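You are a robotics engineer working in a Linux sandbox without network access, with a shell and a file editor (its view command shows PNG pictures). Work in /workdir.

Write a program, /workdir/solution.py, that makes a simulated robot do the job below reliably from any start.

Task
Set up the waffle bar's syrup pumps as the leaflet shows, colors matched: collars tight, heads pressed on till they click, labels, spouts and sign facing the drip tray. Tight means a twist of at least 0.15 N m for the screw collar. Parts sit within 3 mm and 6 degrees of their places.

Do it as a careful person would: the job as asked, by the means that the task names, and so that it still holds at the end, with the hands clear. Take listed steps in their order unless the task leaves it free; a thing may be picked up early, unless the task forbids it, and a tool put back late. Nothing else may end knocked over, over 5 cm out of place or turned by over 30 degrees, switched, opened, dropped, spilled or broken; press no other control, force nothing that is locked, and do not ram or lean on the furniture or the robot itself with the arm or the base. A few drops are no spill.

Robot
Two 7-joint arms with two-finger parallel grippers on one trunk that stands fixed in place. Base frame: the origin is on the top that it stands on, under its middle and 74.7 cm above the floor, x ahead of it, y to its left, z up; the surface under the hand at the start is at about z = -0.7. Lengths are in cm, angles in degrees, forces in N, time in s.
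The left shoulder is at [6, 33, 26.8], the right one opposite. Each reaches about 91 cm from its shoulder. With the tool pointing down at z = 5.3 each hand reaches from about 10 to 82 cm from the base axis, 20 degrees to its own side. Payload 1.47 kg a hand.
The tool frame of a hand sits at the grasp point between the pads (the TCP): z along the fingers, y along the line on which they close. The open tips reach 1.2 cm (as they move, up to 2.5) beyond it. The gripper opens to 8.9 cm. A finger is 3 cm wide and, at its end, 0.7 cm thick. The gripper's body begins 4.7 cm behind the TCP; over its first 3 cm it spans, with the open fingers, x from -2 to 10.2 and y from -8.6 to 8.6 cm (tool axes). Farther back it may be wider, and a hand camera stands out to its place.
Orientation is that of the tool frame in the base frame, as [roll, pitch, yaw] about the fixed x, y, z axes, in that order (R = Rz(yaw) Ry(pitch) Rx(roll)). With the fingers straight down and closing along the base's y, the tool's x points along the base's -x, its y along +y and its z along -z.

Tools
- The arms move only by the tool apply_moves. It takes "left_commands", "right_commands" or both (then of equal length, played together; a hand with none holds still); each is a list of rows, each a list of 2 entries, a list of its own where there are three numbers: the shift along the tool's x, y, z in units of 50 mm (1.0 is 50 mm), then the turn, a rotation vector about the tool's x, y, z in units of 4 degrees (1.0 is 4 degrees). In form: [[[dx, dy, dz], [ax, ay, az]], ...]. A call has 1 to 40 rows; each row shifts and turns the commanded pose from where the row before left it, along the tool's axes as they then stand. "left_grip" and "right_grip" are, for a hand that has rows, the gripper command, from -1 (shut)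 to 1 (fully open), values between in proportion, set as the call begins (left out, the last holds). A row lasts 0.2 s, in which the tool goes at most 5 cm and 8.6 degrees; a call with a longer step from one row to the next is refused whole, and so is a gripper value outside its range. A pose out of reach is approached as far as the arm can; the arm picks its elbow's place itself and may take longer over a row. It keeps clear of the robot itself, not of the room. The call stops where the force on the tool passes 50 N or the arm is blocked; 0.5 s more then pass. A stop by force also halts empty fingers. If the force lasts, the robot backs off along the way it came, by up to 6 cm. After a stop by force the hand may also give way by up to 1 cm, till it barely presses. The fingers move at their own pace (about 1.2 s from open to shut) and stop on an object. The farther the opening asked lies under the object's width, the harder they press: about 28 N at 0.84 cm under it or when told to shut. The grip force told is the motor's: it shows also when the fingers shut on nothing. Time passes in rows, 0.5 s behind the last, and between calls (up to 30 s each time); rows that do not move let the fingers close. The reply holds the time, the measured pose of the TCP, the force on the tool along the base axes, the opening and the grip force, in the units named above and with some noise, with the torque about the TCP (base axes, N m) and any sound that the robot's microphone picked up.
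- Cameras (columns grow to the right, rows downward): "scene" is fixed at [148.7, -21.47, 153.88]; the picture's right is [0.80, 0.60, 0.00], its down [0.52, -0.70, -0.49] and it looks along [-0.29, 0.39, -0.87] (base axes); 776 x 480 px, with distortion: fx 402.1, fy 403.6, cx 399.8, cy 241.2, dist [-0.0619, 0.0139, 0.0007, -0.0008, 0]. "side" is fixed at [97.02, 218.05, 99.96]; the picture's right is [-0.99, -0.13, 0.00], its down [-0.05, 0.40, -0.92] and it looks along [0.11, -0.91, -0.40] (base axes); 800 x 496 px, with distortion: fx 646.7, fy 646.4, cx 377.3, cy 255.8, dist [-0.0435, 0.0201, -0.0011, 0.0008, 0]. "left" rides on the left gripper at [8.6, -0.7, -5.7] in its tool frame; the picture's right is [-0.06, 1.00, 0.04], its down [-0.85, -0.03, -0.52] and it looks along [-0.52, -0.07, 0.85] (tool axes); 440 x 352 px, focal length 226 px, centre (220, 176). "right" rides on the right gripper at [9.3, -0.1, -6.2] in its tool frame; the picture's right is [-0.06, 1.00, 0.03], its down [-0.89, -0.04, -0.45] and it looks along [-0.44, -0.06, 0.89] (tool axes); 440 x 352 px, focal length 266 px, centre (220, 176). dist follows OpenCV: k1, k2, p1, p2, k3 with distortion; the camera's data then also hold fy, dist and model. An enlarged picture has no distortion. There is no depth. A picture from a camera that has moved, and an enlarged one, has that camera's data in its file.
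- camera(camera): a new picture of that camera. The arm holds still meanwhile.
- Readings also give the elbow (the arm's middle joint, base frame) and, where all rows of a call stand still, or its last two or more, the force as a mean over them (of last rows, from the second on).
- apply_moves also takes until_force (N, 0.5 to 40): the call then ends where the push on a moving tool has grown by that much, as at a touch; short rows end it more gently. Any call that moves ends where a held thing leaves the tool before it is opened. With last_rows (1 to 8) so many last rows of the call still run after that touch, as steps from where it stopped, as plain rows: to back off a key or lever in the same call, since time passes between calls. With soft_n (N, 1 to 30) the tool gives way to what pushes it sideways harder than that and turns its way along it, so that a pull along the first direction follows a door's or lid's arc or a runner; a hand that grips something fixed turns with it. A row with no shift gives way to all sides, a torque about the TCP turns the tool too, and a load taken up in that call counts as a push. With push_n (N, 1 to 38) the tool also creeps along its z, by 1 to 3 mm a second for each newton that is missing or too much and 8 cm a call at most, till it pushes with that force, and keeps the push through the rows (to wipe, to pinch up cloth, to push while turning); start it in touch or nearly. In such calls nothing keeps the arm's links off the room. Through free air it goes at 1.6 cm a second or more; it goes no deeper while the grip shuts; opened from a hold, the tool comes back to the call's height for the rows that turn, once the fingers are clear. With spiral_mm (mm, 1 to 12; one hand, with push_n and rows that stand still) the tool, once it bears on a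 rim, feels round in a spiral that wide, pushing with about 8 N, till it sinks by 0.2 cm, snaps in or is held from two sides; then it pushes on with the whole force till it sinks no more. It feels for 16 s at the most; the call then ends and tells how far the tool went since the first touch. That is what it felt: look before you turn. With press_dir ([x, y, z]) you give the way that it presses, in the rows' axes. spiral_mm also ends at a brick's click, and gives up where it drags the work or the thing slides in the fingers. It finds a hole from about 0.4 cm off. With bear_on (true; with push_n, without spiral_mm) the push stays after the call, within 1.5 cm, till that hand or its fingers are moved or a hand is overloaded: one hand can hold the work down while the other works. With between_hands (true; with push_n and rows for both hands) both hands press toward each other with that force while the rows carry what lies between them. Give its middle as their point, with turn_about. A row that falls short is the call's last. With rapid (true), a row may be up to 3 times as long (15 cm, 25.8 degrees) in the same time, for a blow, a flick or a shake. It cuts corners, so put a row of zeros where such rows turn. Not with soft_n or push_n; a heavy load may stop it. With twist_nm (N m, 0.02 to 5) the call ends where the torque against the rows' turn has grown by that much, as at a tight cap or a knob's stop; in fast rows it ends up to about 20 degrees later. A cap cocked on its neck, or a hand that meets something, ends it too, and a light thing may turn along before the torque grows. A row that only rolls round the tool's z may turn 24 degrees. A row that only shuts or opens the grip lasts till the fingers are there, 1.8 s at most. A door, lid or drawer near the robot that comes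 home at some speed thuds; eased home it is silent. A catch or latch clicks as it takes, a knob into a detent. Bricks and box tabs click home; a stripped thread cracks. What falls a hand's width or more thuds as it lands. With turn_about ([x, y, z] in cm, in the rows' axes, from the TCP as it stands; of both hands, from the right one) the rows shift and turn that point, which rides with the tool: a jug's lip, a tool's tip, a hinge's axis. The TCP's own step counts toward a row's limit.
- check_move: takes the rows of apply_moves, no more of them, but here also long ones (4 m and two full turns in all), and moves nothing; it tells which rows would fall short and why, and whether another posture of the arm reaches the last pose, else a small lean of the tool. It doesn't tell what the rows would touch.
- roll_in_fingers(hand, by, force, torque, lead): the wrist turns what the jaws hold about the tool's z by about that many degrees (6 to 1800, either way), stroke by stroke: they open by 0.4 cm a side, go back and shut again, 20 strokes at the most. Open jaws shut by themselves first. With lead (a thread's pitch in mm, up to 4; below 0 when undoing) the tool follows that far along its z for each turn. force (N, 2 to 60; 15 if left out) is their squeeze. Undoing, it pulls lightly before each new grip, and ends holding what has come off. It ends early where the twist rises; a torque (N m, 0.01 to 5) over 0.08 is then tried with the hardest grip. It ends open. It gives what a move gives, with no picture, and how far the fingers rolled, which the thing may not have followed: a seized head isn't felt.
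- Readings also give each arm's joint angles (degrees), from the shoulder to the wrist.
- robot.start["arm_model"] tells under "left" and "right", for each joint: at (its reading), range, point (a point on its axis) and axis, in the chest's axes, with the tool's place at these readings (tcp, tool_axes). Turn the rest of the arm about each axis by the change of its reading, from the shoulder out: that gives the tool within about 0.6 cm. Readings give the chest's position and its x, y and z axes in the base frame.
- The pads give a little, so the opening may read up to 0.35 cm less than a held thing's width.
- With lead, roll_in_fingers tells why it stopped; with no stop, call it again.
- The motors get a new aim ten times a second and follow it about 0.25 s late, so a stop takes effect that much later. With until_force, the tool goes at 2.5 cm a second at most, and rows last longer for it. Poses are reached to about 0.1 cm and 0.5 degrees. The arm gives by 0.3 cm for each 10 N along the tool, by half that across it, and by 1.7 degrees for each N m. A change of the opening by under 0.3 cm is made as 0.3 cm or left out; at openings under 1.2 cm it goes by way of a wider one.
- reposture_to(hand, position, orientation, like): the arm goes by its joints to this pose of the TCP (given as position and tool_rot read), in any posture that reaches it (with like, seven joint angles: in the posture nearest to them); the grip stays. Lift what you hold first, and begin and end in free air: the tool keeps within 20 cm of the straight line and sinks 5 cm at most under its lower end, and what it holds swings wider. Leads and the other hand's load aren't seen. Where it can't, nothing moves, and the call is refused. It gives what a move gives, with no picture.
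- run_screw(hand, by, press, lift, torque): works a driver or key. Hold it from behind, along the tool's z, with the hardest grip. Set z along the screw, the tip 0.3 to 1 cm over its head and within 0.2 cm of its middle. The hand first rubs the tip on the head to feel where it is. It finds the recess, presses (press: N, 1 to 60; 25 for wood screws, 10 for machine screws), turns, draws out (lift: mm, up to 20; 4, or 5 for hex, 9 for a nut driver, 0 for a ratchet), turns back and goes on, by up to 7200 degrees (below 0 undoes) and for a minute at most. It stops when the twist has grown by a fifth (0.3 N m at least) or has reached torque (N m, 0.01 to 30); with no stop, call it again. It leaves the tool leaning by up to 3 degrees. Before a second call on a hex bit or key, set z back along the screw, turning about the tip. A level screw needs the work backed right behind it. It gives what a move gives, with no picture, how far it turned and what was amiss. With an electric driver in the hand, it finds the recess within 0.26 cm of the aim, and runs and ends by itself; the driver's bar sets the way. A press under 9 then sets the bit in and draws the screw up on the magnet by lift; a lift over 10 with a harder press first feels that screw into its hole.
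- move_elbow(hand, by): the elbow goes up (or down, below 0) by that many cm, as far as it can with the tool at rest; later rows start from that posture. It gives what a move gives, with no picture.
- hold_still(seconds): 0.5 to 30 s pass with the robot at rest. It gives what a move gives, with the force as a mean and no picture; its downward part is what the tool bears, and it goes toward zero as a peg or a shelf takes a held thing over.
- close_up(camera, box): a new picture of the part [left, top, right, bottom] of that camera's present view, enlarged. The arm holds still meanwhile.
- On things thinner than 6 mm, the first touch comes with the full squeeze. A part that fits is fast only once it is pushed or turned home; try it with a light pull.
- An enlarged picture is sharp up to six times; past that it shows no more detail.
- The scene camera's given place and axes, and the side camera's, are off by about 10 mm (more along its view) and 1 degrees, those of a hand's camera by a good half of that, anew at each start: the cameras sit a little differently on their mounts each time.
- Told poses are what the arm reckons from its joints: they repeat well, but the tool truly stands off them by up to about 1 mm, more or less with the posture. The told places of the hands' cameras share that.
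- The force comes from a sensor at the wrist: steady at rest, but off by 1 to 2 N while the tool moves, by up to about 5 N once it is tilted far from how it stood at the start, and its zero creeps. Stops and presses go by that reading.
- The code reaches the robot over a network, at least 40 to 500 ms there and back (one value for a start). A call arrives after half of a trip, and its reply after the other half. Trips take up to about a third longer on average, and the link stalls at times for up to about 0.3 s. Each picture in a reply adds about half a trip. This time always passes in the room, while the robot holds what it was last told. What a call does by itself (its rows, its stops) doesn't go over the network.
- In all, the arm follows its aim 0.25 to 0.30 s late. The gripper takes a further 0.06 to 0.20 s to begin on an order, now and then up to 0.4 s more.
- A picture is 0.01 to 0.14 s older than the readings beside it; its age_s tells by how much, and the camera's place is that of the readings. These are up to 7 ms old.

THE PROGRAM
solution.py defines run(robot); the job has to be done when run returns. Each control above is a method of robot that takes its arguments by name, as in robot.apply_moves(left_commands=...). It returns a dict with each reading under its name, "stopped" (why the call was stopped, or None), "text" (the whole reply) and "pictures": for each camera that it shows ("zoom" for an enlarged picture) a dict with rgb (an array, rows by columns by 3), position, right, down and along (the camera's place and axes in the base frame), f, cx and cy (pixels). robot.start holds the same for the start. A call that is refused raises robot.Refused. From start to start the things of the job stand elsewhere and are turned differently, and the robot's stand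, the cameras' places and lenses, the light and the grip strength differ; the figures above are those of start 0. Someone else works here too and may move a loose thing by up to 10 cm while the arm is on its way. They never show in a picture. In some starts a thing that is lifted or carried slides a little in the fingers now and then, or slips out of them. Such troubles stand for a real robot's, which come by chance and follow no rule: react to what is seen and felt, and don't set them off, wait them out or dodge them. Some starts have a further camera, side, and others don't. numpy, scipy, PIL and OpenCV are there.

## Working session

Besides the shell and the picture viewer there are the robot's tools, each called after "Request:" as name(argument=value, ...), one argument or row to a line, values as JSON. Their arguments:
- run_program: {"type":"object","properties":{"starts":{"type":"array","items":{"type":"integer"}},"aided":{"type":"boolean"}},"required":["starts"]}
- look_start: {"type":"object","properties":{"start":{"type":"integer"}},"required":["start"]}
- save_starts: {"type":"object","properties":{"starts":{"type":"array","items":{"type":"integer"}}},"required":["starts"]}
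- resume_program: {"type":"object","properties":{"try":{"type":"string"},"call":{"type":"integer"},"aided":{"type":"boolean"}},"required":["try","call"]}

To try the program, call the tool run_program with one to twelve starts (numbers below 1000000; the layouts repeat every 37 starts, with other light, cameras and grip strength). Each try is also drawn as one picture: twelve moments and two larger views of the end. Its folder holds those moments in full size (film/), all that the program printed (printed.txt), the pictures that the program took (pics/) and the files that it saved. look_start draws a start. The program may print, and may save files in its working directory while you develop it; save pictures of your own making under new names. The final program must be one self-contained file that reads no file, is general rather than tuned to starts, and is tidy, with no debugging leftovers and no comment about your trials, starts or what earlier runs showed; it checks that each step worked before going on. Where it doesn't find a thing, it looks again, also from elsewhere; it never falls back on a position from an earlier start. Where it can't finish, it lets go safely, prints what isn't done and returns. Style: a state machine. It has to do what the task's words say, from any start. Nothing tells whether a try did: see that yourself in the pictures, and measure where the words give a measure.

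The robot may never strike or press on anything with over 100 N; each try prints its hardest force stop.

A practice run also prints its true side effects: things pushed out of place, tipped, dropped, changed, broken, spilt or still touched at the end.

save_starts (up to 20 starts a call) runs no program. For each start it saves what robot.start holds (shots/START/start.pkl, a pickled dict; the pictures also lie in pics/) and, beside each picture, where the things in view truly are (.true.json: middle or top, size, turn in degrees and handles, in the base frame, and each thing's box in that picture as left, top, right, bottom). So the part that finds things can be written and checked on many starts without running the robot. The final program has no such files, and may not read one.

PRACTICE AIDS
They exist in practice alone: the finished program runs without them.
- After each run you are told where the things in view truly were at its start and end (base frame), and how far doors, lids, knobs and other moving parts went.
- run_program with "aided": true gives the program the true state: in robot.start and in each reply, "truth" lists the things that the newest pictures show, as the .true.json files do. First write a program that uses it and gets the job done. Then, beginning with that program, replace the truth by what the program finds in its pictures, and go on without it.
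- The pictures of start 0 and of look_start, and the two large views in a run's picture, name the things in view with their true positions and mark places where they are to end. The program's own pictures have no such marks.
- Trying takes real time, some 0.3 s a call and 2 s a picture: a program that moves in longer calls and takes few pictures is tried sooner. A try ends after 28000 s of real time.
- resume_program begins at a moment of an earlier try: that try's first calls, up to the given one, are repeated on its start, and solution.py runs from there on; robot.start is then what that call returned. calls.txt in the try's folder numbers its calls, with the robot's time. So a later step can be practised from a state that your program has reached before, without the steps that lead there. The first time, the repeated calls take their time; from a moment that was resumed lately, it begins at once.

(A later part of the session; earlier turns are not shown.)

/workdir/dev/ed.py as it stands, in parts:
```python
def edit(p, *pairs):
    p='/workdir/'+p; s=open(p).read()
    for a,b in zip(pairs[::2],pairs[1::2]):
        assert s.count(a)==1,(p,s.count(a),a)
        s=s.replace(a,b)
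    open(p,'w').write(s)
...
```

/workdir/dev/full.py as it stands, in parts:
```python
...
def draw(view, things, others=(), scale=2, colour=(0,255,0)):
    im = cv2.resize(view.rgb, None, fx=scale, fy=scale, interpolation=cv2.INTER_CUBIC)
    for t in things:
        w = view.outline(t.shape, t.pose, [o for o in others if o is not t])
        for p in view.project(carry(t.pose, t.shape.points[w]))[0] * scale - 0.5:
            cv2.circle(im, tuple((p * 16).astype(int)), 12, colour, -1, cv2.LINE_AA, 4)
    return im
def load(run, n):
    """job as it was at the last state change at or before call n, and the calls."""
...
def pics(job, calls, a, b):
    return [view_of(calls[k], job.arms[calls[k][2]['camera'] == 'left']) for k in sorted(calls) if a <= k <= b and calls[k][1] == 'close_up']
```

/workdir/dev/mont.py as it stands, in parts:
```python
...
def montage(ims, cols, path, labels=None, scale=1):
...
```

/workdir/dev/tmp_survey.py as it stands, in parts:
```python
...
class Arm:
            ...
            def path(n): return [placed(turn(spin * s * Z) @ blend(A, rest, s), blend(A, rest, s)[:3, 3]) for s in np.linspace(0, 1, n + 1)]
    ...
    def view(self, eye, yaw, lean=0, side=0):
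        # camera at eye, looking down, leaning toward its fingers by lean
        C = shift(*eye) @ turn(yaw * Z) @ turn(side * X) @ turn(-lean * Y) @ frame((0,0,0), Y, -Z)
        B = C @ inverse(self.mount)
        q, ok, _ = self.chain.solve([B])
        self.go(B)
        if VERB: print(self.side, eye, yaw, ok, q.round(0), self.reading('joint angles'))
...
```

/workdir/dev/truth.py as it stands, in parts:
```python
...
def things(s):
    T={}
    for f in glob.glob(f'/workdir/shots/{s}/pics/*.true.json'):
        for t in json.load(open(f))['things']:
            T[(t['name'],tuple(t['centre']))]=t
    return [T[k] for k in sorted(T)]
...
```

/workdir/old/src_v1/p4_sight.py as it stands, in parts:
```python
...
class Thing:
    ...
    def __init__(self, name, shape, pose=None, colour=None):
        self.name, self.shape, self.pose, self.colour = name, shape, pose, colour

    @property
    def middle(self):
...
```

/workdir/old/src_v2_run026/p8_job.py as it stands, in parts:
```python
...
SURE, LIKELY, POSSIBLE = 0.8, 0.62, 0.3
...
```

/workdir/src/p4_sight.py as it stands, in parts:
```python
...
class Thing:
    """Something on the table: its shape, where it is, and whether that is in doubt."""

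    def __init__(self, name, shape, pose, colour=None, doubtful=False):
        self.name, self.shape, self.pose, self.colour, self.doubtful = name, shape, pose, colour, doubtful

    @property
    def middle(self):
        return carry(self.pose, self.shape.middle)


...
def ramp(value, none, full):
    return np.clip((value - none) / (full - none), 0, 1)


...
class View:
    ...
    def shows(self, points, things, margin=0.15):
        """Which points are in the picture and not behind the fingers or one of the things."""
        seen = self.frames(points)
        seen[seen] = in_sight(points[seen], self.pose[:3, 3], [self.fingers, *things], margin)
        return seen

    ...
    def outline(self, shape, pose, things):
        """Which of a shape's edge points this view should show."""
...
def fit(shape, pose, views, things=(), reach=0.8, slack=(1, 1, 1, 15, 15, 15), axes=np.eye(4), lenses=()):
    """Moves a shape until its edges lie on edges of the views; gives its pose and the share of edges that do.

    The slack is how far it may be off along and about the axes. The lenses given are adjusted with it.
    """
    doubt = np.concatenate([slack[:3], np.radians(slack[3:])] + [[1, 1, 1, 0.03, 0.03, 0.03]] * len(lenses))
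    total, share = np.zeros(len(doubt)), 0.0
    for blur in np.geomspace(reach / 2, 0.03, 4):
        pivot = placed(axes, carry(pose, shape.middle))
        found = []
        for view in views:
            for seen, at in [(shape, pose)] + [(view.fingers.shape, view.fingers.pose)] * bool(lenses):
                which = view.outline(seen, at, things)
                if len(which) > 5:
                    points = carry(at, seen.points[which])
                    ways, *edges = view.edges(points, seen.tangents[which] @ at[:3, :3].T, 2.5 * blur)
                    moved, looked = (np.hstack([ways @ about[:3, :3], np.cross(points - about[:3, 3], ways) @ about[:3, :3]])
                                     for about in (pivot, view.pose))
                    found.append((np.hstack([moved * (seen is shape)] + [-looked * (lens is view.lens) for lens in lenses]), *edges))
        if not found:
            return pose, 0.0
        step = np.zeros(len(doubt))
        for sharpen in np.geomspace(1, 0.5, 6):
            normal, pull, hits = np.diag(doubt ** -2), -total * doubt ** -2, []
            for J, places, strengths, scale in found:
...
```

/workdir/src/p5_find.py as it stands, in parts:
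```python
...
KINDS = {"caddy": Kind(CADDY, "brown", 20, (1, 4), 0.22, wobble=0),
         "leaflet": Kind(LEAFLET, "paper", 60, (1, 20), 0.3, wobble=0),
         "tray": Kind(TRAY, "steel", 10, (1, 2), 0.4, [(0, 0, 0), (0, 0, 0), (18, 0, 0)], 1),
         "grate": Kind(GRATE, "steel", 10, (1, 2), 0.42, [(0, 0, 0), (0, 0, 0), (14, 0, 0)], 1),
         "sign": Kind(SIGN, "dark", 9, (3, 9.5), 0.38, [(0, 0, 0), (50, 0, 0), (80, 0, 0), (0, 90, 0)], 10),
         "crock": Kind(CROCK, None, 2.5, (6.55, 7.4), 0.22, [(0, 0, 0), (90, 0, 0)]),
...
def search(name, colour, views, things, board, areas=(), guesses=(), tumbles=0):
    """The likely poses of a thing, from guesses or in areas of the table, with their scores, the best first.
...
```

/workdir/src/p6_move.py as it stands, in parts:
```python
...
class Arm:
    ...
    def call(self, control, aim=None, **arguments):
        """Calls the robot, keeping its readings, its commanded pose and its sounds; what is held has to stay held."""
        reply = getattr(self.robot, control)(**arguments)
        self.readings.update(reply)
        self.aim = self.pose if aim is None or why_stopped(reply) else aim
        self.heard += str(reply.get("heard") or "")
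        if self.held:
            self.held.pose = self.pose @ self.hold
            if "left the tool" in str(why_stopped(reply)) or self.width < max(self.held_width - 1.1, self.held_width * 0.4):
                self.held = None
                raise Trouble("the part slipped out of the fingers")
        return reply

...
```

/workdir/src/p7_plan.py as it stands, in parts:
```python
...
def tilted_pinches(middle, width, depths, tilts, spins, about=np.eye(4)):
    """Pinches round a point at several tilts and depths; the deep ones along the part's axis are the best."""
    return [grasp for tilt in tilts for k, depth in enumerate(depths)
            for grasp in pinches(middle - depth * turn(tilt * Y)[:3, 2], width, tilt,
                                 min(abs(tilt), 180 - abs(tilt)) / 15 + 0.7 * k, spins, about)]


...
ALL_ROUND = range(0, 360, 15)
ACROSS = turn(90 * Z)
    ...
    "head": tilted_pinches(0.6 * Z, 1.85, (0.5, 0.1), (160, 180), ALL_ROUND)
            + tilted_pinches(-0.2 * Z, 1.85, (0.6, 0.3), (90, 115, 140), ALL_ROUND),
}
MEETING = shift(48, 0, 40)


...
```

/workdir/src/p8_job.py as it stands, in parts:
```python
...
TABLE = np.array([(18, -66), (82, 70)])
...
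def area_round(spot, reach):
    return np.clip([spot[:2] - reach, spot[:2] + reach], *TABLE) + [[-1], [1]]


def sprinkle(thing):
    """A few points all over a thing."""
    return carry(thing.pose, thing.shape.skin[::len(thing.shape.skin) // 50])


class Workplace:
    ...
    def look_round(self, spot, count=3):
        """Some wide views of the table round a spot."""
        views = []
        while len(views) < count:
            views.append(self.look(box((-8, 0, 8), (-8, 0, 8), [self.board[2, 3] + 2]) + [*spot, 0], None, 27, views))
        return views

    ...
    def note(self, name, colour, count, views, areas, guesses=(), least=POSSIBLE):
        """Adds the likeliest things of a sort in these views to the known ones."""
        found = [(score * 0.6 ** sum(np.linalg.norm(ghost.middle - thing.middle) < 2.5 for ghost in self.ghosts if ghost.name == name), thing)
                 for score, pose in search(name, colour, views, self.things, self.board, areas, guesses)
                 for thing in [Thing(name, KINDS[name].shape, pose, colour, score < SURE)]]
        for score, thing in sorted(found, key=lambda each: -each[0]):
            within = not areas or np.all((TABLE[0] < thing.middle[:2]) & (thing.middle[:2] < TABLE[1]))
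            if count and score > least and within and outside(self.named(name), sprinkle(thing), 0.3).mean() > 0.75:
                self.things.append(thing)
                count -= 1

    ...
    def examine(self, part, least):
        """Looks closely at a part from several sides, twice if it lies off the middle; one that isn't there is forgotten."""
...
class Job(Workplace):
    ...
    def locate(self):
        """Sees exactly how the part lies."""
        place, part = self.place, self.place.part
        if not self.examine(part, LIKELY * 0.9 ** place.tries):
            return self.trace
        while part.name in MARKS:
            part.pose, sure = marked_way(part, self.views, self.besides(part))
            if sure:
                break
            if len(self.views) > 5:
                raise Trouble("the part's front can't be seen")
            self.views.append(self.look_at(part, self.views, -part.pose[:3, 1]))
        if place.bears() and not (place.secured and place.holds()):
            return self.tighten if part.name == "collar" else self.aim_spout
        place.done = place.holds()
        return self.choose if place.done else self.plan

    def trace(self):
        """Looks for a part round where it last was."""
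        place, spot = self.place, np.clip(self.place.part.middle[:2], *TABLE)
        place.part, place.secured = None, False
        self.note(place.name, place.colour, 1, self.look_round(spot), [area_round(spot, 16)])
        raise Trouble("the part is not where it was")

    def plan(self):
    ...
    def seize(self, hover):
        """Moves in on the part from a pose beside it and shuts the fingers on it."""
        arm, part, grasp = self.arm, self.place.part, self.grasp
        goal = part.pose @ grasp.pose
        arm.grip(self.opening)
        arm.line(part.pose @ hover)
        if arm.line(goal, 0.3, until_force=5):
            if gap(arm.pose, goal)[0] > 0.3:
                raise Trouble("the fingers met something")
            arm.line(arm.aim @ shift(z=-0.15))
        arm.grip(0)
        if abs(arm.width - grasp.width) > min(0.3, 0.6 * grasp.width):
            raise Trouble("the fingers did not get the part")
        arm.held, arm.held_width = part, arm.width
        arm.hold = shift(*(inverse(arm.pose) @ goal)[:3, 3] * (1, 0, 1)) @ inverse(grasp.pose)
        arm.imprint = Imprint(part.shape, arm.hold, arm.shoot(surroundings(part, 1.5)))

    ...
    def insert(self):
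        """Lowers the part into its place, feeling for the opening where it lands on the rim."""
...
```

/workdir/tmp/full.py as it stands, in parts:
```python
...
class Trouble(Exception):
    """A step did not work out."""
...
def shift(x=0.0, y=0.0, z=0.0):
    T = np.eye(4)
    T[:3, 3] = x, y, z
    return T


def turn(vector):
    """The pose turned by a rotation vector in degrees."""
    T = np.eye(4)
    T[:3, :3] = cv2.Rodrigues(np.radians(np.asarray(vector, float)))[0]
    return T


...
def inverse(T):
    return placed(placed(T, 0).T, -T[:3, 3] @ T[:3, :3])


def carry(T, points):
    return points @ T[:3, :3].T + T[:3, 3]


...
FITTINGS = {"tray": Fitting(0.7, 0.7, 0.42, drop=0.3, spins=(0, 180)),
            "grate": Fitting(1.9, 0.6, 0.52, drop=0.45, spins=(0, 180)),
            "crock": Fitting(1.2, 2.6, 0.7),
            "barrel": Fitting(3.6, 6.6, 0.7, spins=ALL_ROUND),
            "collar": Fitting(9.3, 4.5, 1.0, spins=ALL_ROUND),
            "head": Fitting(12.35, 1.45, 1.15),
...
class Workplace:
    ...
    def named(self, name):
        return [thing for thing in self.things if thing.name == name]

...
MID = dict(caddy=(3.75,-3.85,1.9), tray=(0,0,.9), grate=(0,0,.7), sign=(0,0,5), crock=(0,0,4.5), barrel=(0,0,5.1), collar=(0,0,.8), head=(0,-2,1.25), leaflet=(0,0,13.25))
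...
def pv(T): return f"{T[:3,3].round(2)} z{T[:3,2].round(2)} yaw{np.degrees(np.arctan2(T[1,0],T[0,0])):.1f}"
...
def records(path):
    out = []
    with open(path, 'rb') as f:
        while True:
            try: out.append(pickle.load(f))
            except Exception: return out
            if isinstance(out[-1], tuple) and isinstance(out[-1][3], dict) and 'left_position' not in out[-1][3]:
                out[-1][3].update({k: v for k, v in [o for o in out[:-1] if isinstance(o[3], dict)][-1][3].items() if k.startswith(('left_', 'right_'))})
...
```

```bash
cd /workdir && cat dev/wrap.py dev/full.py dev/t_sur.py dev/ed.py; ls runs | tail -30
```

```text
# ================= DEV WRAPPER (not part of the final program) =================
import pickle, os, sys, time, traceback, copy
np.set_printoptions(precision=2, suppress=True, linewidth=220)
MID = dict(caddy=(3.75,-3.85,1.9), tray=(0,0,.9), grate=(0,0,.7), sign=(0,0,5), crock=(0,0,4.5), barrel=(0,0,5.1), collar=(0,0,.8), head=(0,-2,1.25), leaflet=(0,0,13.25))
class Dev: fits = []; n = 0; out = None; truth = {}; job = None; t0 = time.time(); pics = 0
def log(*a):
    print(f'{Dev.n:4d}', *a, file=Dev.out or sys.stdout, flush=True)
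def pv(T): return f"{T[:3,3].round(2)} z{T[:3,2].round(2)} yaw{np.degrees(np.arctan2(T[1,0],T[0,0])):.1f}"
def terr(name, pose):
    m = carry(pose, np.array(MID[name], float))
    ts = [t for t in Dev.truth.values() if t['name'].split()[-1] == name]
    if not ts: return ''
    t = min(ts, key=lambda t: np.linalg.norm(m - t['centre']))
    return f"ERR{(m - t['centre']).round(2)} tilt {angle(pose[:3,2], Z):.1f}/{t['tilt']} yaw {t['yaw']}"
class Recorder:
    def __init__(self, robot):
        self._r, self.start, self.Refused = robot, robot.start, robot.Refused
        self._k = 0; self._dump(('start', {}, robot.start))
    def _dump(self, item):
        name, kw, r = item
        if isinstance(r, dict):
            self._rd = {**self.__dict__.get('_rd', {}), **{k: v for k, v in r.items() if k.startswith(('left_', 'right_'))}}; r = {**self._rd, **r}
        if isinstance(r, dict) and r.get('pictures'):
            r = dict(r); r['pictures'] = {k: {**p, 'rgb': cv2.imencode('.jpg', np.ascontiguousarray(p['rgb']), [cv2.IMWRITE_JPEG_QUALITY, 98, cv2.IMWRITE_JPEG_SAMPLING_FACTOR, cv2.IMWRITE_JPEG_SAMPLING_FACTOR_444])[1]} for k, p in r['pictures'].items()}
        with open('calls.pkl', 'ab') as f: pickle.dump((Dev.n, name, kw, r), f)
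    def __getattr__(self, name):
        if name.startswith('_'): raise AttributeError(name)
        def call(**kw):
            Dev.n += 1
            opts = {k: (np.round(v, 2).tolist() if not isinstance(v, str) else v) for k, v in kw.items() if 'commands' not in k and k not in ('box', 'like', 'camera', 'hand', 'position', 'orientation')}
            try: r = getattr(self._r, name)(**kw)
            except self.Refused as e:
                log('   REFUSED', name, opts, np.round(kw.get('position', 0), 1), np.round(kw.get('like', 0)), e); self._dump((name, kw, str(e))); raise
            self._dump((name, kw, r))
            if name == 'close_up':
                Dev.pics += 1; Dev.truth = dict(enumerate(r.get('truth') or []))
                log('   .pic', kw['camera'])
            else:
                side = kw.get('hand') or ('left' if 'left_commands' in kw else 'right')
                extra = {k: v for k, v in r.items() if k not in ('pictures','text','truth','t','chest position','chest axes','arm_model') and not k.startswith(('left_','right_')) and 'joints allow' not in k and v is not None and k != 'stops so far'}
                extra = {k: (v.split('hand): ')[-1].split('; the comm')[0].replace('the force on the tool changed by as much as was asked', 'TOUCH') if isinstance(v, str) else v) for k, v in extra.items() if not k.startswith('stopped in')}
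                if name != 'check_move': log('   ' + ('!' if extra or set(opts) - {side + '_grip', 'until_force'} else '.') + side[0], name[:5], len(kw.get(side + '_commands', [])), opts or '', r.get(side + '_position'), r.get(side + '_tool_rot'), 'F', r.get(side + '_force'), 'w', r.get(side + '_gripper_width'), extra or '')
            return r
        return call
def snapshot(job, name):
    st = dict(name=name, n=Dev.n)
    shapes = {id(k.shape): n for n, k in KINDS.items()}; shapes[id(HOLDERS)] = 'holders'
    class P(pickle.Pickler):
        def persistent_id(self, o):
            if isinstance(o, Shape) and id(o) in shapes: return ('shape', shapes[id(o)])
            if o is job.robot: return ('robot', 0)
            if o is job.arms[0].readings: return ('readings', 0)
            if isinstance(o, View): return ('view', (getattr(o, 'n', 0), job.arms[1].lens is o.lens))
            if isinstance(o, Fitting): return ('fitting', [n for n, f in FITTINGS.items() if f is o][0])
    import types; m = sys.modules.setdefault(Arm.__module__, types.ModuleType(Arm.__module__)); m.__dict__.update({k: globals()[k] for k in ('Thing','Lens','Arm','Chain','Place','Grasp','Shape','Imprint')})
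    import io; b = io.BytesIO(); P(b).dump(job.__dict__); st['job'] = b.getvalue()
    with open('states.pkl', 'ab') as f: pickle.dump(st, f)
def records(path):
    out = []
    with open(path, 'rb') as f:
        while True:
            try: out.append(pickle.load(f))
            except Exception: return out
            if isinstance(out[-1], tuple) and isinstance(out[-1][3], dict) and 'left_position' not in out[-1][3]:
                out[-1][3].update({k: v for k, v in [o for o in out[:-1] if isinstance(o[3], dict)][-1][3].items() if k.startswith(('left_', 'right_'))})
def decode(r):
    if isinstance(r, dict) and r.get('pictures'):
        r = dict(r); r['pictures'] = {k: {**p, 'rgb': cv2.imdecode(p['rgb'], 1)} for k, p in r['pictures'].items()}
    return r
def view_of(rec, arm):
    n, name, kw, r = rec; r = decode(r); side = kw['camera']
    v = View(r['pictures']['zoom'], arm.lens, arm.mount, r[side+'_gripper_width']); v.n = n; v.truth = r.get('truth'); return v
def restore(folder, n, robot, readings):
    import io
    st = [s for s in records(folder + '/states.pkl') if s['n'] <= n]
    st = [s for s in st if s['n'] == st[-1]['n']][0]
    calls = {c[0]: c for c in records(folder + '/calls.pkl')}; views = []
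    class U(pickle.Unpickler):
        def find_class(self, module, name):
            return globals()[name] if name in ('Thing','Lens','Arm','Chain','Place','Grasp','Shape','Imprint') else super().find_class(module, name)
        def persistent_load(self, p):
            k, v = p
            if k == 'view':
                if v[0] not in calls: return None
                views.append((View.__new__(View), v)); return views[-1][0]
            return {'shape': lambda: HOLDERS if v == 'holders' else KINDS[v].shape, 'robot': lambda: robot, 'readings': lambda: readings, 'fitting': lambda: FITTINGS[v]}[k]()
    job = Job.__new__(Job); job.__dict__.update(U(io.BytesIO(st['job'])).load())
    for v, (k, left) in views: v.__dict__.update(view_of(calls[k], job.arms[int(left)]).__dict__)
    for arm in job.arms:
        if not hasattr(arm.chain, 'shy'):
            arm.chain.shy = 24.0
            for t in job.things:
                if t.name == 'leaflet': arm.chain.mind(t)
    Dev.job = job
    return job, st
def spy(owner, name, after):
    f = owner[name] if isinstance(owner, dict) else getattr(owner, name)
    def g(*a, **k):
        t = time.process_time(); r = f(*a, **k); after(r, time.process_time() - t, *a, **k); return r
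    if isinstance(owner, dict): owner[name] = g
    else: setattr(owner, name, g)
def state_spy(name):
    f = getattr(Job, name)
    def g(self):
        log(f'== {name} [{self.place and self.place.title}] {self.arm.side} {time.time() - Dev.t0:.0f}s')
        if Dev.out: snapshot(self, name)
        try: return f(self)
        except Trouble as e: log('TROUBLE', e); raise
        except Exception as e: log('TROUBLE EXC', traceback.format_exc()); raise
    setattr(Job, name, g)
for _n in 'survey read_labels choose seek trace locate plan pick carry_over insert tighten press check recover finish hand_over put_down inspect take_stock aim_spout'.split():
    if hasattr(Job, _n): state_spy(_n)
def _search(r, t, name, colour, *a, **k):
    d = distinct(r)[:4]
    log(' search', name, colour or '', [round(float(s), 2) for s, _ in d], pv(r[0][1]) if r else '', terr(name, r[0][1]) if r else '', f'{t:.1f}s')
spy(globals(), 'search', _search)
spy(globals(), 'plan_pick', lambda r, t, arm, part, *a: log(' plan_pick', arm.side, f'{r[0]:.1f}', r[1] and pv(part.pose @ r[1].pose), r[2], f'{t:.1f}s'))
spy(globals(), 'marked_way', lambda r, t, *a: log(' marked', pv(r[0]), r[1]))
spy(Arm, 'shoot', lambda r, t, *a: setattr(r, 'n', Dev.n))
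spy(Arm, 'travel', lambda r, t, *a: t > 3 and log(' slow travel', f'{t:.1f}s'))
spy(Job, 'refine', lambda r, t, self, part, *a: log(' refine', part.name, pv(part.pose), terr(part.name, part.pose)))
spy(Job, 'review_hold', lambda r, t, self, *a: log(' hold', 'SLID' if r else '', Dev.fits[-1], max(Dev.fits[-28:-1]), 'vs grasp', (self.arm.hold @ self.grasp.pose)[:3,3].round(2), turn_between(np.eye(4), self.arm.hold @ self.grasp.pose).round(1), terr(self.arm.held.name, self.arm.held.pose)))
spy(Job, 'above_seat', lambda r, t, *a: log(' above', round(r, 2)))
spy(Place, 'misfit', lambda r, t, *a: log(' misfit', np.round(r, 2)))
def _fit(r, t, shape, pose, views, *a, **k):
    who = sys._getframe(2).f_code.co_name
    if who == '<genexpr>': who = sys._getframe(3).f_code.co_name
    if who in ('slide', 'trial'): Dev.fits = Dev.fits[-30:] + [round(float(r[1]), 2)]
    elif who == 'follow_caddy': log('   caddy', len(views), f'share {r[1]:.2f}', (r[0] - pose)[:2,3].round(2), f'{gap(pose, r[0])[1]:.1f} stray {CADDY.stray(pose, r[0]):.2f}', terr('caddy', r[0]))
    elif who not in ('settled', 'refine'): log('   fit', who, len(views), f'share {r[1]:.2f}', (carry(r[0], shape.middle) - carry(pose, shape.middle)).round(2), f'{gap(pose, r[0])[1]:.1f}')
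spy(globals(), 'fit', _fit)
def run(robot):
    Dev.out = open('trace.txt', 'w')
    if RESUME: Dev.n = RESUME[1]
    robot = Recorder(robot)
    try:
        if RESUME:
            job, st = restore('/workdir/runs/' + RESUME[0], RESUME[1], robot, dict(robot.start))
            first = getattr(job, RESUME[2] if len(RESUME) > 2 else st['name'])
            def once(): del job.survey; return first
            job.survey = once
        else: job = Job(robot)
        Dev.job = job
        job.run()
    except Exception:
        log(traceback.format_exc()); print(traceback.format_exc()[-600:])
    import resource
    print(f'mem {resource.getrusage(0).ru_maxrss // 1024} calls {Dev.n} pics {Dev.pics} real {time.time() - Dev.t0:.0f}s cpu {time.process_time():.0f}s')
"""src + dev wrapper, importable offline."""
import glob, sys
sys.path.insert(0,'/workdir')
_src = '\n'.join(open(f).read() for f in sorted(glob.glob('/workdir/src/p*.py'))) + '\nRESUME=None\n' + open('/workdir/dev/wrap.py').read()
open('/workdir/tmp/full.py','w').write(_src)
exec(compile(_src, '/workdir/tmp/full.py', 'exec'))
Dev.out = None; _log = log
def log(*a):
    if Dev.out: _log(*a)
from dev.mont import montage
def draw(view, things, others=(), scale=2, colour=(0,255,0)):
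    im = cv2.resize(view.rgb, None, fx=scale, fy=scale, interpolation=cv2.INTER_CUBIC)
    for t in things:
        w = view.outline(t.shape, t.pose, [o for o in others if o is not t])
        for p in view.project(carry(t.pose, t.shape.points[w]))[0] * scale - 0.5:
            cv2.circle(im, tuple((p * 16).astype(int)), 12, colour, -1, cv2.LINE_AA, 4)
    return im
def load(run, n):
    """job as it was at the last state change at or before call n, and the calls."""
    folder = '/workdir/runs/' + run
    calls = {c[0]: c for c in records(folder + '/calls.pkl')}
    st = [s for s in records(folder + '/states.pkl') if s['n'] <= n][-1]
    readings = {}
    for k in sorted(calls):
        if k <= st['n'] and isinstance(calls[k][3], dict): readings.update(calls[k][3])
    job, st = restore(folder, n, None, readings)
    return job, calls, st
def pics(job, calls, a, b):
    return [view_of(calls[k], job.arms[calls[k][2]['camera'] == 'left']) for k in sorted(calls) if a <= k <= b and calls[k][1] == 'close_up']
"""python -m dev.t_sur 'glob' [all]: redo the survey's search on recorded views, compare with the layout's truth"""
from dev.full import *
import dev.full as F
from dev.truth import things as tthings
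COL={'maple':'orange','blueberry':'blue','strawberry':'red'}
for r in sorted(glob.glob('runs/'+sys.argv[1])):
    r=r.split('/')[1]; n=[s for s in records(f'runs/{r}/states.pkl') if s['name']=='read_labels'][0]['n']
    job,calls,st=load(r,n); V=pics(job,calls,1,n)[-16:]; t0=time.process_time()
    S={}; old=F.search
    def spy_(name,colour,*a,**k):
        f=old(name,colour,*a,**k); S[name,colour]=distinct(sorted(S.get((name,colour),[])+f,key=lambda e:-e[0])); return f
    F.search=spy_
    if len(sys.argv)>2: job.next_tour=lambda: V; job.survey()
    else: job.things=job.things[:4]; job.note_lacking(V)
    F.search=old
    T=tthings(int(r.split('start')[1])%37); out=[]
    for (name,colour),f in S.items():
        ts=[t for t in T if t['name'].split()[-1]==name and (not colour or COL.get(t['name'].split()[0],t['name'].split()[0])==colour)]
        ok=[any(np.linalg.norm((carry(p,np.array(MID[name],float))-t['centre'])[:2])<2.5 for t in ts) for _,p in f]
        good=[round(float(s)*100) for (s,_),o in zip(f,ok) if o][:len(ts)]
        known=[t for t in job.things if t.name==name]
        bad=[round(float(s)*100) for (s,p),o in zip(f,ok) if not o and (len(good)<len(ts) or outside(known,sprinkle(Thing(name,KINDS[name].shape,p)),.3).mean()>.75)][:1]
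        out.append(f"{name[:3]}{(colour or '')[:1]} {'/'.join(map(str,good))}|{bad[0] if bad else ''}"+('!!!' if len(good)<len(ts) or bad and good and min(good)<=bad[0] else ''))
    print(r,' '.join(out),f'{time.process_time()-t0:.0f}s',flush=True)
def edit(p, *pairs):
    p='/workdir/'+p; s=open(p).read()
    for a,b in zip(pairs[::2],pairs[1::2]):
        assert s.count(a)==1,(p,s.count(a),a)
        s=s.replace(a,b)
    open(p,'w').write(s)
def method(p, name, new):
    """replace a def (any indent) by name"""
    import re
    p='/workdir/'+p; s=open(p).read()
    ms=list(re.finditer(r'^( *)def %s\('%name,s,re.M)); assert len(ms)==1,(name,len(ms))
    m=ms[0]; e=re.compile(r'\n+(?= {0,%d}\S)|\n*\Z'%len(m[1])).search(s,m.end())
    open(p,'w').write(s[:m.start()]+new.strip('\n')+s[e.start():])
023_start116
023_start117
023_start118
023_start120
024_start115
025_start118
026_start149
026_start150
026_start151
026_start156
026_start158
026_start162
026_start165
026_start166
026_start167
026_start175
026_start176
026_start182
027_start196
027_start197
027_start198
027_start200
027_start201
027_start204
027_start205
027_start206
027_start207
027_start208
027_start209
027_start210
```

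```bash
cd /workdir && cat dev/core.py dev/sum.py dev/tr.sh dev/v.py; cat dev/t_x.py | head -60
```

```text
import glob, sys
sys.path.insert(0,'/workdir')
exec('\n'.join(open(f).read() for f in sorted(glob.glob('/workdir/src/p*.py'))))
from dev.data import *
from dev.mont import montage
np.set_printoptions(precision=2, suppress=True, linewidth=200)
def tool_of(read, side):
    T = shift(*read[side+'_position']); T[:3,:3] = Rotation.from_euler('xyz', read[side+'_tool_rot'], degrees=True).as_matrix(); return T
def views_of(log, lenses):
    return [View(e['pic'], lenses[e['side']], tool_of(e['read'], e['side']), e['read'][e['side']+'_gripper_width']) for e in log]
SH = dict(caddy=CADDY, tray=TRAY, grate=GRATE, sign=SIGN, crock=CROCK, barrel=BARREL, collar=COLLAR, head=HEAD, leaflet=LEAFLET)
MID = dict(caddy=(3.75,-3.85,1.9), tray=(0,0,.9), grate=(0,0,.7), sign=(0,0,5), crock=(0,0,4.5), barrel=(0,0,5.1), collar=(0,0,.8), head=(0,-2,1.25), leaflet=(0,0,13.25))
def true_things(ts):
    out = []
    for t in ts:
        k = t['name'].split()[-1]
        if k in SH:
            col = {'maple':'orange','blueberry':'blue','strawberry':'red','orange':'orange','blue':'blue','red':'red'}.get(t['name'].split()[0])
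            th = Thing(k, SH[k], shift(*t['centre']) @ turn(t['yaw']*Z) @ turn(t['tilt']*X) @ shift(*-np.array(MID[k])), col); th.t = t
            out.append(th)
    return out
def draw(view, things, others=(), scale=2, crop=None, colour=(0,255,0)):
    im = cv2.resize(view.rgb, None, fx=scale, fy=scale, interpolation=cv2.INTER_CUBIC)
    for t in things:
        w = view.outline(t.shape, t.pose, [o for o in others if o is not t])
        for p in view.project(carry(t.pose, t.shape.points[w]))[0] * scale - 0.5:
            cv2.circle(im, tuple((p * 16).astype(int)), 12, colour, -1, cv2.LINE_AA, 4)
    if crop is not None:
        c = (view.project(crop[0])[0] * scale).astype(int); h = crop[1]
        im = np.pad(im, ((h,h),(h,h),(0,0))); c = np.clip(c, 0, np.array(im.shape[1::-1]) - 2*h)
        im = im[c[1]:c[1]+2*h, c[0]:c[0]+2*h]
    return im
def vec(T): return np.r_[T[:3,3], turn_between(np.eye(4), T)]
@functools.lru_cache(None)
def scene(s):
    pose, offs = pickle.load(open('/workdir/tmp/cal.pkl','rb'))[s]
    lenses = dict(left=Lens(), right=Lens())
    for k in lenses: lenses[k].offset = offs[k]
    V = views_of(survey(s)['log'], lenses)
    T = true_things(alltruth(s))
    for t in T:
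        if t.name == 'caddy': t.pose = pose
    T.append(Thing('holders', HOLDERS, pose))
    return V, T, pose
def match(shape, pose, views, things=(), sig=1.0):
    hits = []
    for v in views:
        w = v.outline(shape, pose, things)
        if len(w) > 5:
            ways, pl, st, sc = v.edges(carry(pose, shape.points[w]), shape.tangents[w] @ pose[:3,:3].T, 0.1)
            hits.append((st * np.exp(-0.5 * (pl / sc[:,None] / sig) ** 2)).max(1))
    return np.concatenate(hits) if hits else np.zeros(0)
def tune(build, params, cases, refit=None, rounds=2, steps=(-.12,-.08,-.04,0,.04,.08,.12)):
    params = dict(params)
    for r in range(rounds):
        sh = build(**params)
        if refit:
            for c in cases: c[0] = fit(sh, c[0], c[1], c[2], reach=0.4, **refit)[0]
        for k in params:
            sc = []
            for d in steps:
                sh = build(**{**params, k: params[k] + d})
                sc.append(np.concatenate([match(sh, *c) for c in cases]).mean())
            sc = np.array(sc); w = np.maximum(sc - (sc.max() * .6 + sc.min() * .4), 0)
            params[k] = round(params[k] + float(w @ steps / w.sum()), 3)
            if r == rounds - 1: print('  ', k, params[k], (sc * 100).round(1))
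    return params
@functools.lru_cache(None)
def fitted(s):
    V, T, pose = scene(s)
    for t in T:
        if t.name not in ('caddy','holders'):
            t.true = t.pose
            t.pose, t.share = fit(t.shape, t.pose, V, [o for o in T if o is not t], reach=0.5, slack=(.3,.3,.2,3,3,3))
    return V, T, pose
"""python dev/sum.py 'glob': one compact report per run"""
import sys, glob, re
for d in sorted(glob.glob('/workdir/runs/'+sys.argv[1])):
    try: L=open(d+'/trace.txt').read().splitlines()
    except OSError: continue
    out=[]; place=state=''; t=''
    for i,l in enumerate(L):
        m=re.match(r' *(\d+) == (\w+) \[(.*)\] (\w+) (\d+s)',l)
        if m:
            state,place,t=m[2],m[3].replace(" pump's",""),m[5]
            if state in('seek','hand_over','put_down'): out.append(f'{m[1]} {place}: {state}')
        elif 'TROUBLE' in l: out.append(f'{l.split()[0]} {place}/{state}: {l.split("TROUBLE")[1][:90]}'+(' '+[x for x in L[i+1:i+60] if 'Error' in x][0][:150] if 'EXC' in l and any('Error' in x for x in L[i+1:i+60]) else ''))
        elif 'SLID' in l: out.append(f'{l.split()[0]} {place}: {l.split("hold")[1][:130]}')
        elif 'REFUSED' in l: out.append(f'{l.split()[0]} {place}/{state}: REFUSED {l[-70:]}')
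        elif 'spiral_mm' in l: out.append(f'{l.split()[0]} {place}: spiral')
        elif re.search('leant|thud|left the tool|crack|50 N|blocked',l): out.append(f'{l.split()[0]} {place}/{state}: {l[l.rfind("{"):][:150]}')
    try: P=open(d+'/printed.txt').read().strip().splitlines()[-2:]
    except OSError: P=[f'... at {place}/{state} {t}']
    print('#',d.split('/')[-1],*P); 
    for o in out[:int(sys.argv[2]) if len(sys.argv)>2 else 25]: print('   ',o)
#!/bin/bash
# tr.sh RUN a b [width] [all]: trace lines of calls a..b
awk -v a=$2 -v b=$3 '$1>=a && $1<=b' /workdir/runs/$1/trace.txt | ( [ -n "$5" ] && grep -v "\.pic" || grep -v "^ *[0-9]* *\.\(pic\|[lr]\)" ) | sed -E "s/\{'until_force': ([0-9]+)\}/u\1/; s/\{'push_n.*0\]\}/SPIRAL/; s/'stopped': //; s/  +/ /g; s/ pump's//; s/\[ /[/g" | cut -c1-${4:-170}
"""python -m dev.v RUN a b [n] [scale] [raw]: pictures of calls a..b with the things as known at call n (default b)."""
from dev.full import *
run, a, b = sys.argv[1], int(sys.argv[2]), int(sys.argv[3])
n = int(sys.argv[4]) if len(sys.argv) > 4 else b
sc = float(sys.argv[5]) if len(sys.argv) > 5 else 1
job, calls, st = load(run, n); V = pics(job, calls, a, b)
T = [] if len(sys.argv) > 6 else job.things
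montage([draw(v, T, T) for v in V], min(len(V), int(4 / sc)), 'tmp/m.png', [v.n for v in V], sc / 2)
from dev.full import *
import glob
for f in sorted(glob.glob('runs/027_*')+glob.glob('runs/026_start1[45]*')):
    run=f[5:]
    S=records(f+'/states.pkl'); out=[]
    lines=[l for l in open(f+'/trace.txt') if '== ' in l]
    job=None
    for l,l2 in zip(lines,lines[1:]):
        if ('locate [grate' in l or 'check [grate' in l):
            a,b=int(l.split()[0]),int(l2.split()[0])
            job,calls,st=load(run,b); part=job.named('grate')
            if not part: continue
            part=part[0]
            V=pics(job,calls,a+1,b); V=V[-3:] if 'locate' in l else V[::2]
            Dev.truth=dict(enumerate(sum([v.truth for v in V],[])))
            e0=terr('grate',part.pose); res=[]
            p0=part.pose
            for s in (0,3.4,-6.5):
                part.pose=p0@shift(s); job.refine(part,V); res.append(str([round(float(x),1)+0 for x in terr('grate',part.pose).split(']')[0][4:].split()]))
            sc=search('grate',None,V,job.besides(part),job.board,(),[part.pose])[0][0]
            st=search('tray',None,V,job.besides(part),job.board,(),[part.pose])[0][0]
            print(run[-3:],l.split()[2],b,'->',*sorted(set(res)),round(sc*KINDS['grate'].par,2),round(st,2),flush=True)
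```

```bash
cd /workdir && cat dev/truth.py && cat > dev/t_x.py <<'E'
from dev.full import *
from dev.truth import things as tthings
P=[]
for s in range(37):
    T=tthings(s)
    c=[t for t in T if t['name'].endswith('caddy')]
    if not c: print(s,'no caddy'); continue
    c=c[0]; B=shift(*c['centre'])@turn(c['yaw']*Z)@shift(*-np.array(MID['caddy']))
    pts=np.array([t['centre'] for t in T if t['name'].split()[-1] in FITTINGS])
    L=carry(inverse(B),pts); P.append(np.hstack([pts,L]))
    print(s,len(pts),B[:2,3].round(0),round(c['yaw']),'base',pts.min(0)[:2].round(0),pts.max(0)[:2].round(0),'local',L.min(0)[:2].round(0),L.max(0)[:2].round(0), [(t['name'].split()[-1][:3],round(t['tilt'])) for t in T if t['name'].split()[-1] in ('collar','head','crock','tray','grate','sign') and t['tilt']>20])
E
OMP_NUM_THREADS=1 python -m dev.t_x
```

```text
import json,glob,pickle,numpy as np
def things(s):
    T={}
    for f in glob.glob(f'/workdir/shots/{s}/pics/*.true.json'):
        for t in json.load(open(f))['things']:
            T[(t['name'],tuple(t['centre']))]=t
    return [T[k] for k in sorted(T)]
def start(s): return pickle.load(open(f'/workdir/shots/{s}/start.pkl','rb'))
0 15 [42.  4.] 95 base [ 32. -36.] [68. 48.] local [-42. -27.] [43. 11.] []
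1 15 [40. -5.] 84 base [ 26. -50.] [67. 40.] local [-42. -25.] [48. 11.] []
2 15 [40.  7.] 92 base [ 29. -34.] [68. 57.] local [-41. -30.] [49. 12.] []
3 15 [37. -6.] 88 base [ 24. -38.] [65. 38.] local [-32. -27.] [44. 12.] [('col', 23)]
4 15 [43.  1.] 84 base [ 29. -36.] [73. 48.] local [-38. -27.] [49. 13.] []
5 no caddy
6 15 [42. -5.] 85 base [ 28. -47.] [71. 44.] local [-41. -26.] [49. 12.] []
7 no caddy
8 no caddy
9 15 [40. -5.] 84 base [ 25. -36.] [67. 44.] local [-33. -28.] [48. 11.] [('hea', 180)]
10 15 [42.  3.] 95 base [ 38. -39.] [70. 48.] local [-42. -29.] [44.  5.] []
11 no caddy
12 no caddy
13 15 [43. -5.] 88 base [ 32. -39.] [64. 43.] local [-34. -20.] [47. 10.] []
14 15 [44.  4.] 86 base [ 34. -38.] [70. 53.] local [-42. -24.] [50.  8.] []
15 no caddy
16 no caddy
17 15 [42. -7.] 85 base [ 30. -49.] [70. 40.] local [-42. -25.] [47.  8.] []
18 15 [41. -0.] 96 base [ 30. -35.] [67. 46.] local [-34. -29.] [47. 11.] []
19 15 [39.  4.] 97 base [ 28. -37.] [62. 53.] local [-42. -24.] [48.  6.] [('col', 132)]
20 15 [38.  0.] 94 base [ 30. -32.] [67. 46.] local [-34. -28.] [46.  5.] []
21 no caddy
22 no caddy
23 no caddy
24 15 [41. -1.] 89 base [ 32. -43.] [62. 45.] local [-42. -21.] [47.  9.] []
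25 15 [43.  1.] 93 base [ 33. -41.] [66. 46.] local [-42. -26.] [45. 11.] []
26 no caddy
27 15 [41. -3.] 92 base [ 31. -45.] [68. 44.] local [-42. -28.] [47. 11.] []
28 15 [ 44. -10.] 93 base [ 35. -51.] [68. 37.] local [-40. -26.] [47. 11.] []
29 no caddy
30 no caddy
31 15 [43. -8.] 84 base [ 34. -48.] [74. 40.] local [-41. -29.] [49.  9.] []
32 no caddy
33 15 [39. -3.] 89 base [ 30. -35.] [67. 42.] local [-31. -27.] [45.  9.] []
34 15 [40.  6.] 88 base [ 31. -36.] [65. 54.] local [-42. -24.] [49.  9.] []
35 15 [45. -7.] 96 base [ 33. -44.] [69. 41.] local [-37. -27.] [46. 10.] []
36 no caddy
```

```bash
cd /workdir && cat > dev/t_x.py <<'E'
from dev.full import *
ims=[];lab=[]
for run in ('027_start196','027_start201','027_start210'):
    n=[s for s in records(f'runs/{run}/states.pkl') if s['name']=='read_labels'][0]['n']
    job,calls,st=load(run,n); V=pics(job,calls,1,n)[-16:]
    for t in job.named('collar'):
        others=[o for o in job.things if o is not t]
        cnt=[len(v.outline(t.shape,t.pose,others)) for v in V]
        print(run,pv(t.pose),carry(inverse(job.board),t.middle).round(0),t.doubtful,cnt)
        if t.middle[0]>75:
            for v,c in zip(V,cnt):
                if c>5: ims.append(draw(v,[t],others)); lab.append(f'{run[-3:]} {v.n}')
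montage(ims,4,'tmp/m.png',lab,0.5)
E
OMP_NUM_THREADS=1 python -m dev.t_x
```

```text
027_start196 [43.47 24.89  0.21] z[0.01 0.   1.  ] yaw-64.9 [25. -3.  1.] False [0, 83, 127, 41, 0, 0, 112, 0, 123, 101, 128, 125, 123, 123, 82, 104]
027_start196 [60.79 41.59  0.29] z[-0.01  0.04  1.  ] yaw155.1 [ 41. -21.   1.] False [0, 125, 0, 0, 0, 0, 0, 0, 124, 0, 0, 123, 81, 124, 0, 125]
027_start196 [82.22 65.7   1.4 ] z[-0.66 -0.05 -0.75] yaw-0.9 [ 65. -42.   1.] False [0, 0, 0, 0, 0, 0, 0, 0, 123, 0, 0, 0, 0, 0, 0, 0]
027_start201 [58.51 22.43  0.46] z[-0.   -0.02  1.  ] yaw175.6 [ 32. -19.   1.] False [0, 124, 115, 123, 0, 0, 126, 0, 13, 87, 123, 121, 124, 125, 128, 125]
027_start201 [80.49 47.79  2.12] z[-0.7  -0.01 -0.71] yaw-92.9 [ 56. -41.   1.] False [0, 84, 0, 0, 0, 0, 0, 0, 0, 0, 0, 0, 0, 0, 0, 0]
027_start201 [79.82 55.18  0.47] z[ 0.64 -0.02  0.77] yaw175.3 [ 63. -42.   1.] False [0, 61, 0, 0, 0, 0, 0, 0, 0, 0, 0, 0, 0, 0, 0, 0]
027_start210 [79.75 51.7   2.19] z[-0.65 -0.06 -0.76] yaw-132.3 [ 49. -39.   1.] False [0, 52, 0, 0, 0, 0, 0, 0, 0, 0, 0, 0, 0, 0, 0, 0]
027_start210 [62.32 33.31  0.82] z[-0.03  0.06  1.  ] yaw120.7 [ 32. -21.   1.] False [0, 125, 0, 0, 0, 0, 126, 0, 125, 0, 0, 123, 125, 95, 0, 127]
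027_start210 [34.38 30.77  0.42] z[-0.28  0.01  0.96] yaw72.1 [31.  7.  0.] False [0, 104, 21, 0, 0, 0, 0, 0, 122, 0, 36, 93, 106, 119, 0, 115]
```

View /workdir/tmp/m.png

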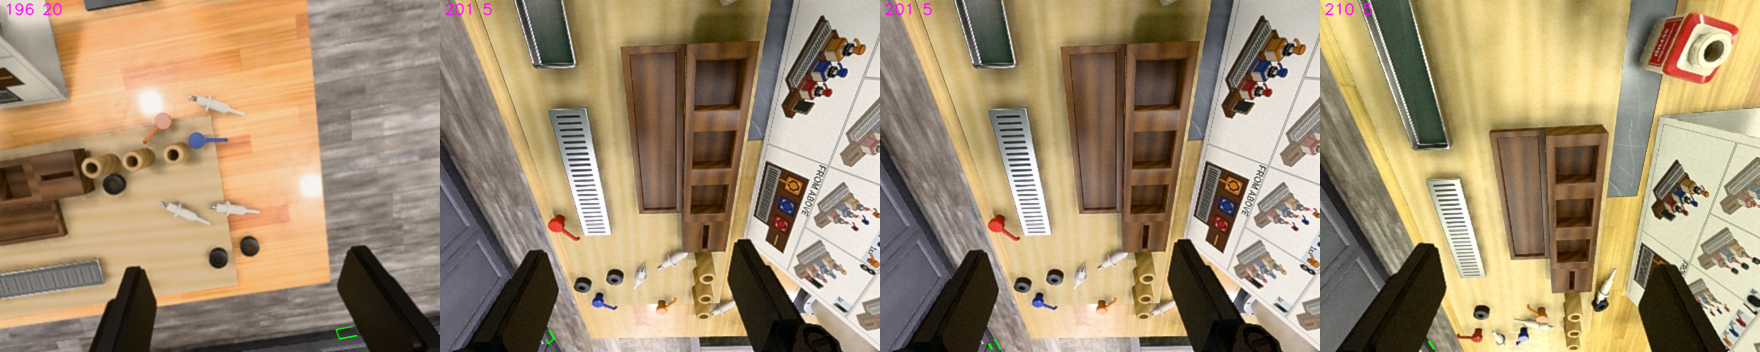

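```bash
cd /workdir && cat > tmp/e.py <<'E'
import sys; sys.path.insert(0,'/workdir')
from dev.ed import *
edit('src/p4_sight.py',
'''    """Something on the table: its shape, where it is, and whether that is in doubt."""
''','''    """Something on the table: its shape, where it is, whether that is in doubt, and whether it is known to be gone from there."""
''',
'''        self.name, self.shape, self.pose, self.colour, self.doubtful = name, shape, pose, colour, doubtful
''','''        self.name, self.shape, self.pose, self.colour = name, shape, pose, colour
        self.doubtful, self.gone = doubtful, False
''')
edit('src/p6_move.py','''                self.held = None
''','''                self.held.gone, self.held = True, None
''')
edit('src/p7_plan.py','''            + tilted_pinches(-0.2 * Z, 1.85, (0.6, 0.3), (90, 115, 140), ALL_ROUND),
''','''            + tilted_pinches(-0.2 * Z, 1.85, (0.6, 0.3), (90, 115, 140), ALL_ROUND),
    "sign": tilted_pinches(1.5 * Z, 0.8, (1.8, 0.8), (180, 160, 135), (0, 180))
            + tilted_pinches(2.5 * Z, 5.6, (0.2,), [90], (0, 180), ACROSS),
''')
edit('src/p8_job.py',
'''        found = [(score * 0.6 ** sum(np.linalg.norm(ghost.middle - thing.middle) < 2.5 for ghost in self.ghosts if ghost.name == name), thing)
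                 for score, pose in search(name, colour, views, self.things, self.board, areas, guesses)
                 for thing in [Thing(name, KINDS[name].shape, pose, colour, score < SURE)]]
        for score''','''        found = []
        for score, pose in search(name, colour, views, self.things, self.board, areas, guesses):
            thing = Thing(name, KINDS[name].shape, pose, colour)
            score *= 0.6 ** sum(np.linalg.norm(ghost.middle - thing.middle) < 2.5 for ghost in self.ghosts if ghost.name == name)
            score *= ramp(sum(view.shows(sprinkle(thing), []).mean() for view in views), 0.5, 2.5)
            thing.doubtful = score < SURE
            found.append((score, thing))
        for score''',
'''        if not self.examine(part, LIKELY * 0.9 ** place.tries):
            return self.trace
''','''        if part.gone:
            self.things.remove(part)
            return self.trace
        if not self.examine(part, LIKELY * 0.9 ** place.tries):
            place.tries += 1
            return self.trace
''',
'''            if sure:
                break
            if len(self.views) > 5:
                raise Trouble("the part's front can't be seen")
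''','''            if sure or len(self.views) > 5:
                break
''',
'''        place, spot = self.place, np.clip(self.place.part.middle[:2], *TABLE)
        place.part, place.secured = None, False
        self.note(place.name, place.colour, 1, self.look_round(spot), [area_round(spot, 16)])
        raise Trouble("the part is not where it was")
''','''        place, last, spot = self.place, self.place.part.pose, np.clip(self.place.part.middle[:2], *TABLE)
        place.part, place.secured = None, False
        self.note(place.name, place.colour, 1, self.look_round(spot), [area_round(spot, 16)], [last, place.seat])
        return self.choose
''',
'''            raise Trouble("the fingers did not get the part")
''','''            part.gone = arm.width < 0.4 * grasp.width
            self.ghosts += [part] * part.gone
            raise Trouble("the fingers did not get the part")
''')
E
python tmp/e.py; python dev/sum.py '027_start204' 40; python dev/sum.py '026_start167' 40
```

```text
# 027_start204 Not done: red pump's barrel, orange pump's collar, blue pump's collar, red pump's collar, orange pump's head, blue pump's head, red pump's head, sign. mem 305 calls 871 pics 374 real 2969s cpu 810s
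    55 None: seek
    104 None: seek
    213 grate: spiral
    337 orange barrel/pick:  the fingers met something
    411 red barrel: seek
    462 red barrel: seek
    519 red barrel: seek
    570 red barrel: seek
    621 red barrel: seek
    670 red barrel: seek
    720 red barrel: seek
    770 red barrel: seek
    821 red barrel: seek
# 026_start167 Not done: red pump's barrel, orange pump's collar, blue pump's collar, red pump's collar, orange pump's head, blue pump's head, red pump's head, sign. mem 267 calls 673 pics 282 real 1811s cpu 264s
    31 None/survey: {'the left upper arm leant on something, up to 5 N': ''}
    36 None: seek
    70 None: seek
    354 red barrel: seek
    388 red barrel: seek
    422 red barrel: seek
    456 red barrel: seek
    497 red barrel: seek
    536 red barrel: seek
    570 red barrel: seek
    604 red barrel: seek
    638 red barrel: seek
```

```bash
cd /workdir && grep -n "pic" runs/027_start204/trace.txt | awk '{print $2}' | tr '\n' ' ' | cut -c1-400; echo; OMP_NUM_THREADS=1 python -m dev.v 027_start204 92 104 104 1.3 raw; python - <<'E'
import sys; sys.path.insert(0,'/workdir')
from dev.truth import things
for t in things(19):
    if t['name'].split()[-1] in ('barrel','collar','head'): print(t['name'],t['centre'],t['tilt'],t['yaw'],t.get('size'))
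E
```

```text
3 5 7 9 11 13 15 17 20 22 24 26 28 30 32 34 36 39 41 43 45 47 49 51 53 55 57 59 61 63 65 67 69 71 74 76 78 80 82 84 86 88 90 92 94 96 98 100 102 104 107 109 111 113 115 117 119 121 124 126 128 130 132 134 136 138 140 142 144 146 148 150 152 154 157 159 161 161 161 165 165 165 170 175 176 184 185 187 188 191 193 195 195 195 199 199 199 204 209 210 219 220 222 223 226 228 230 230 230 234 234 234 239

blue pump head [44.0, 48.1, 1.4] 0 158.0 [2.8, 6.8, 2.5]
orange pump head [49.7, 35.6, 1.4] 0 72.0 [2.8, 6.8, 2.5]
pump barrel [28.2, 41.4, 1.0] 74 156.0 [2.7, 2.7, 10.2]
pump barrel [35.7, 37.2, 1.3] 81 -67.0 [2.7, 2.7, 10.2]
pump barrel [48.2, 43.0, 1.3] 81 -163.0 [2.7, 2.7, 10.2]
red pump head [58.7, 37.4, 1.4] 0 81.0 [2.8, 6.8, 2.5]
screw collar [36.7, 38.1, 4.2] 132 -110.0 [3.8, 3.8, 1.6]
screw collar [41.4, 27.5, 1.0] 0 101.0 [3.8, 3.8, 1.6]
screw collar [51.5, 53.2, 0.2] 0 -41.0 [3.8, 3.8, 1.6]
```

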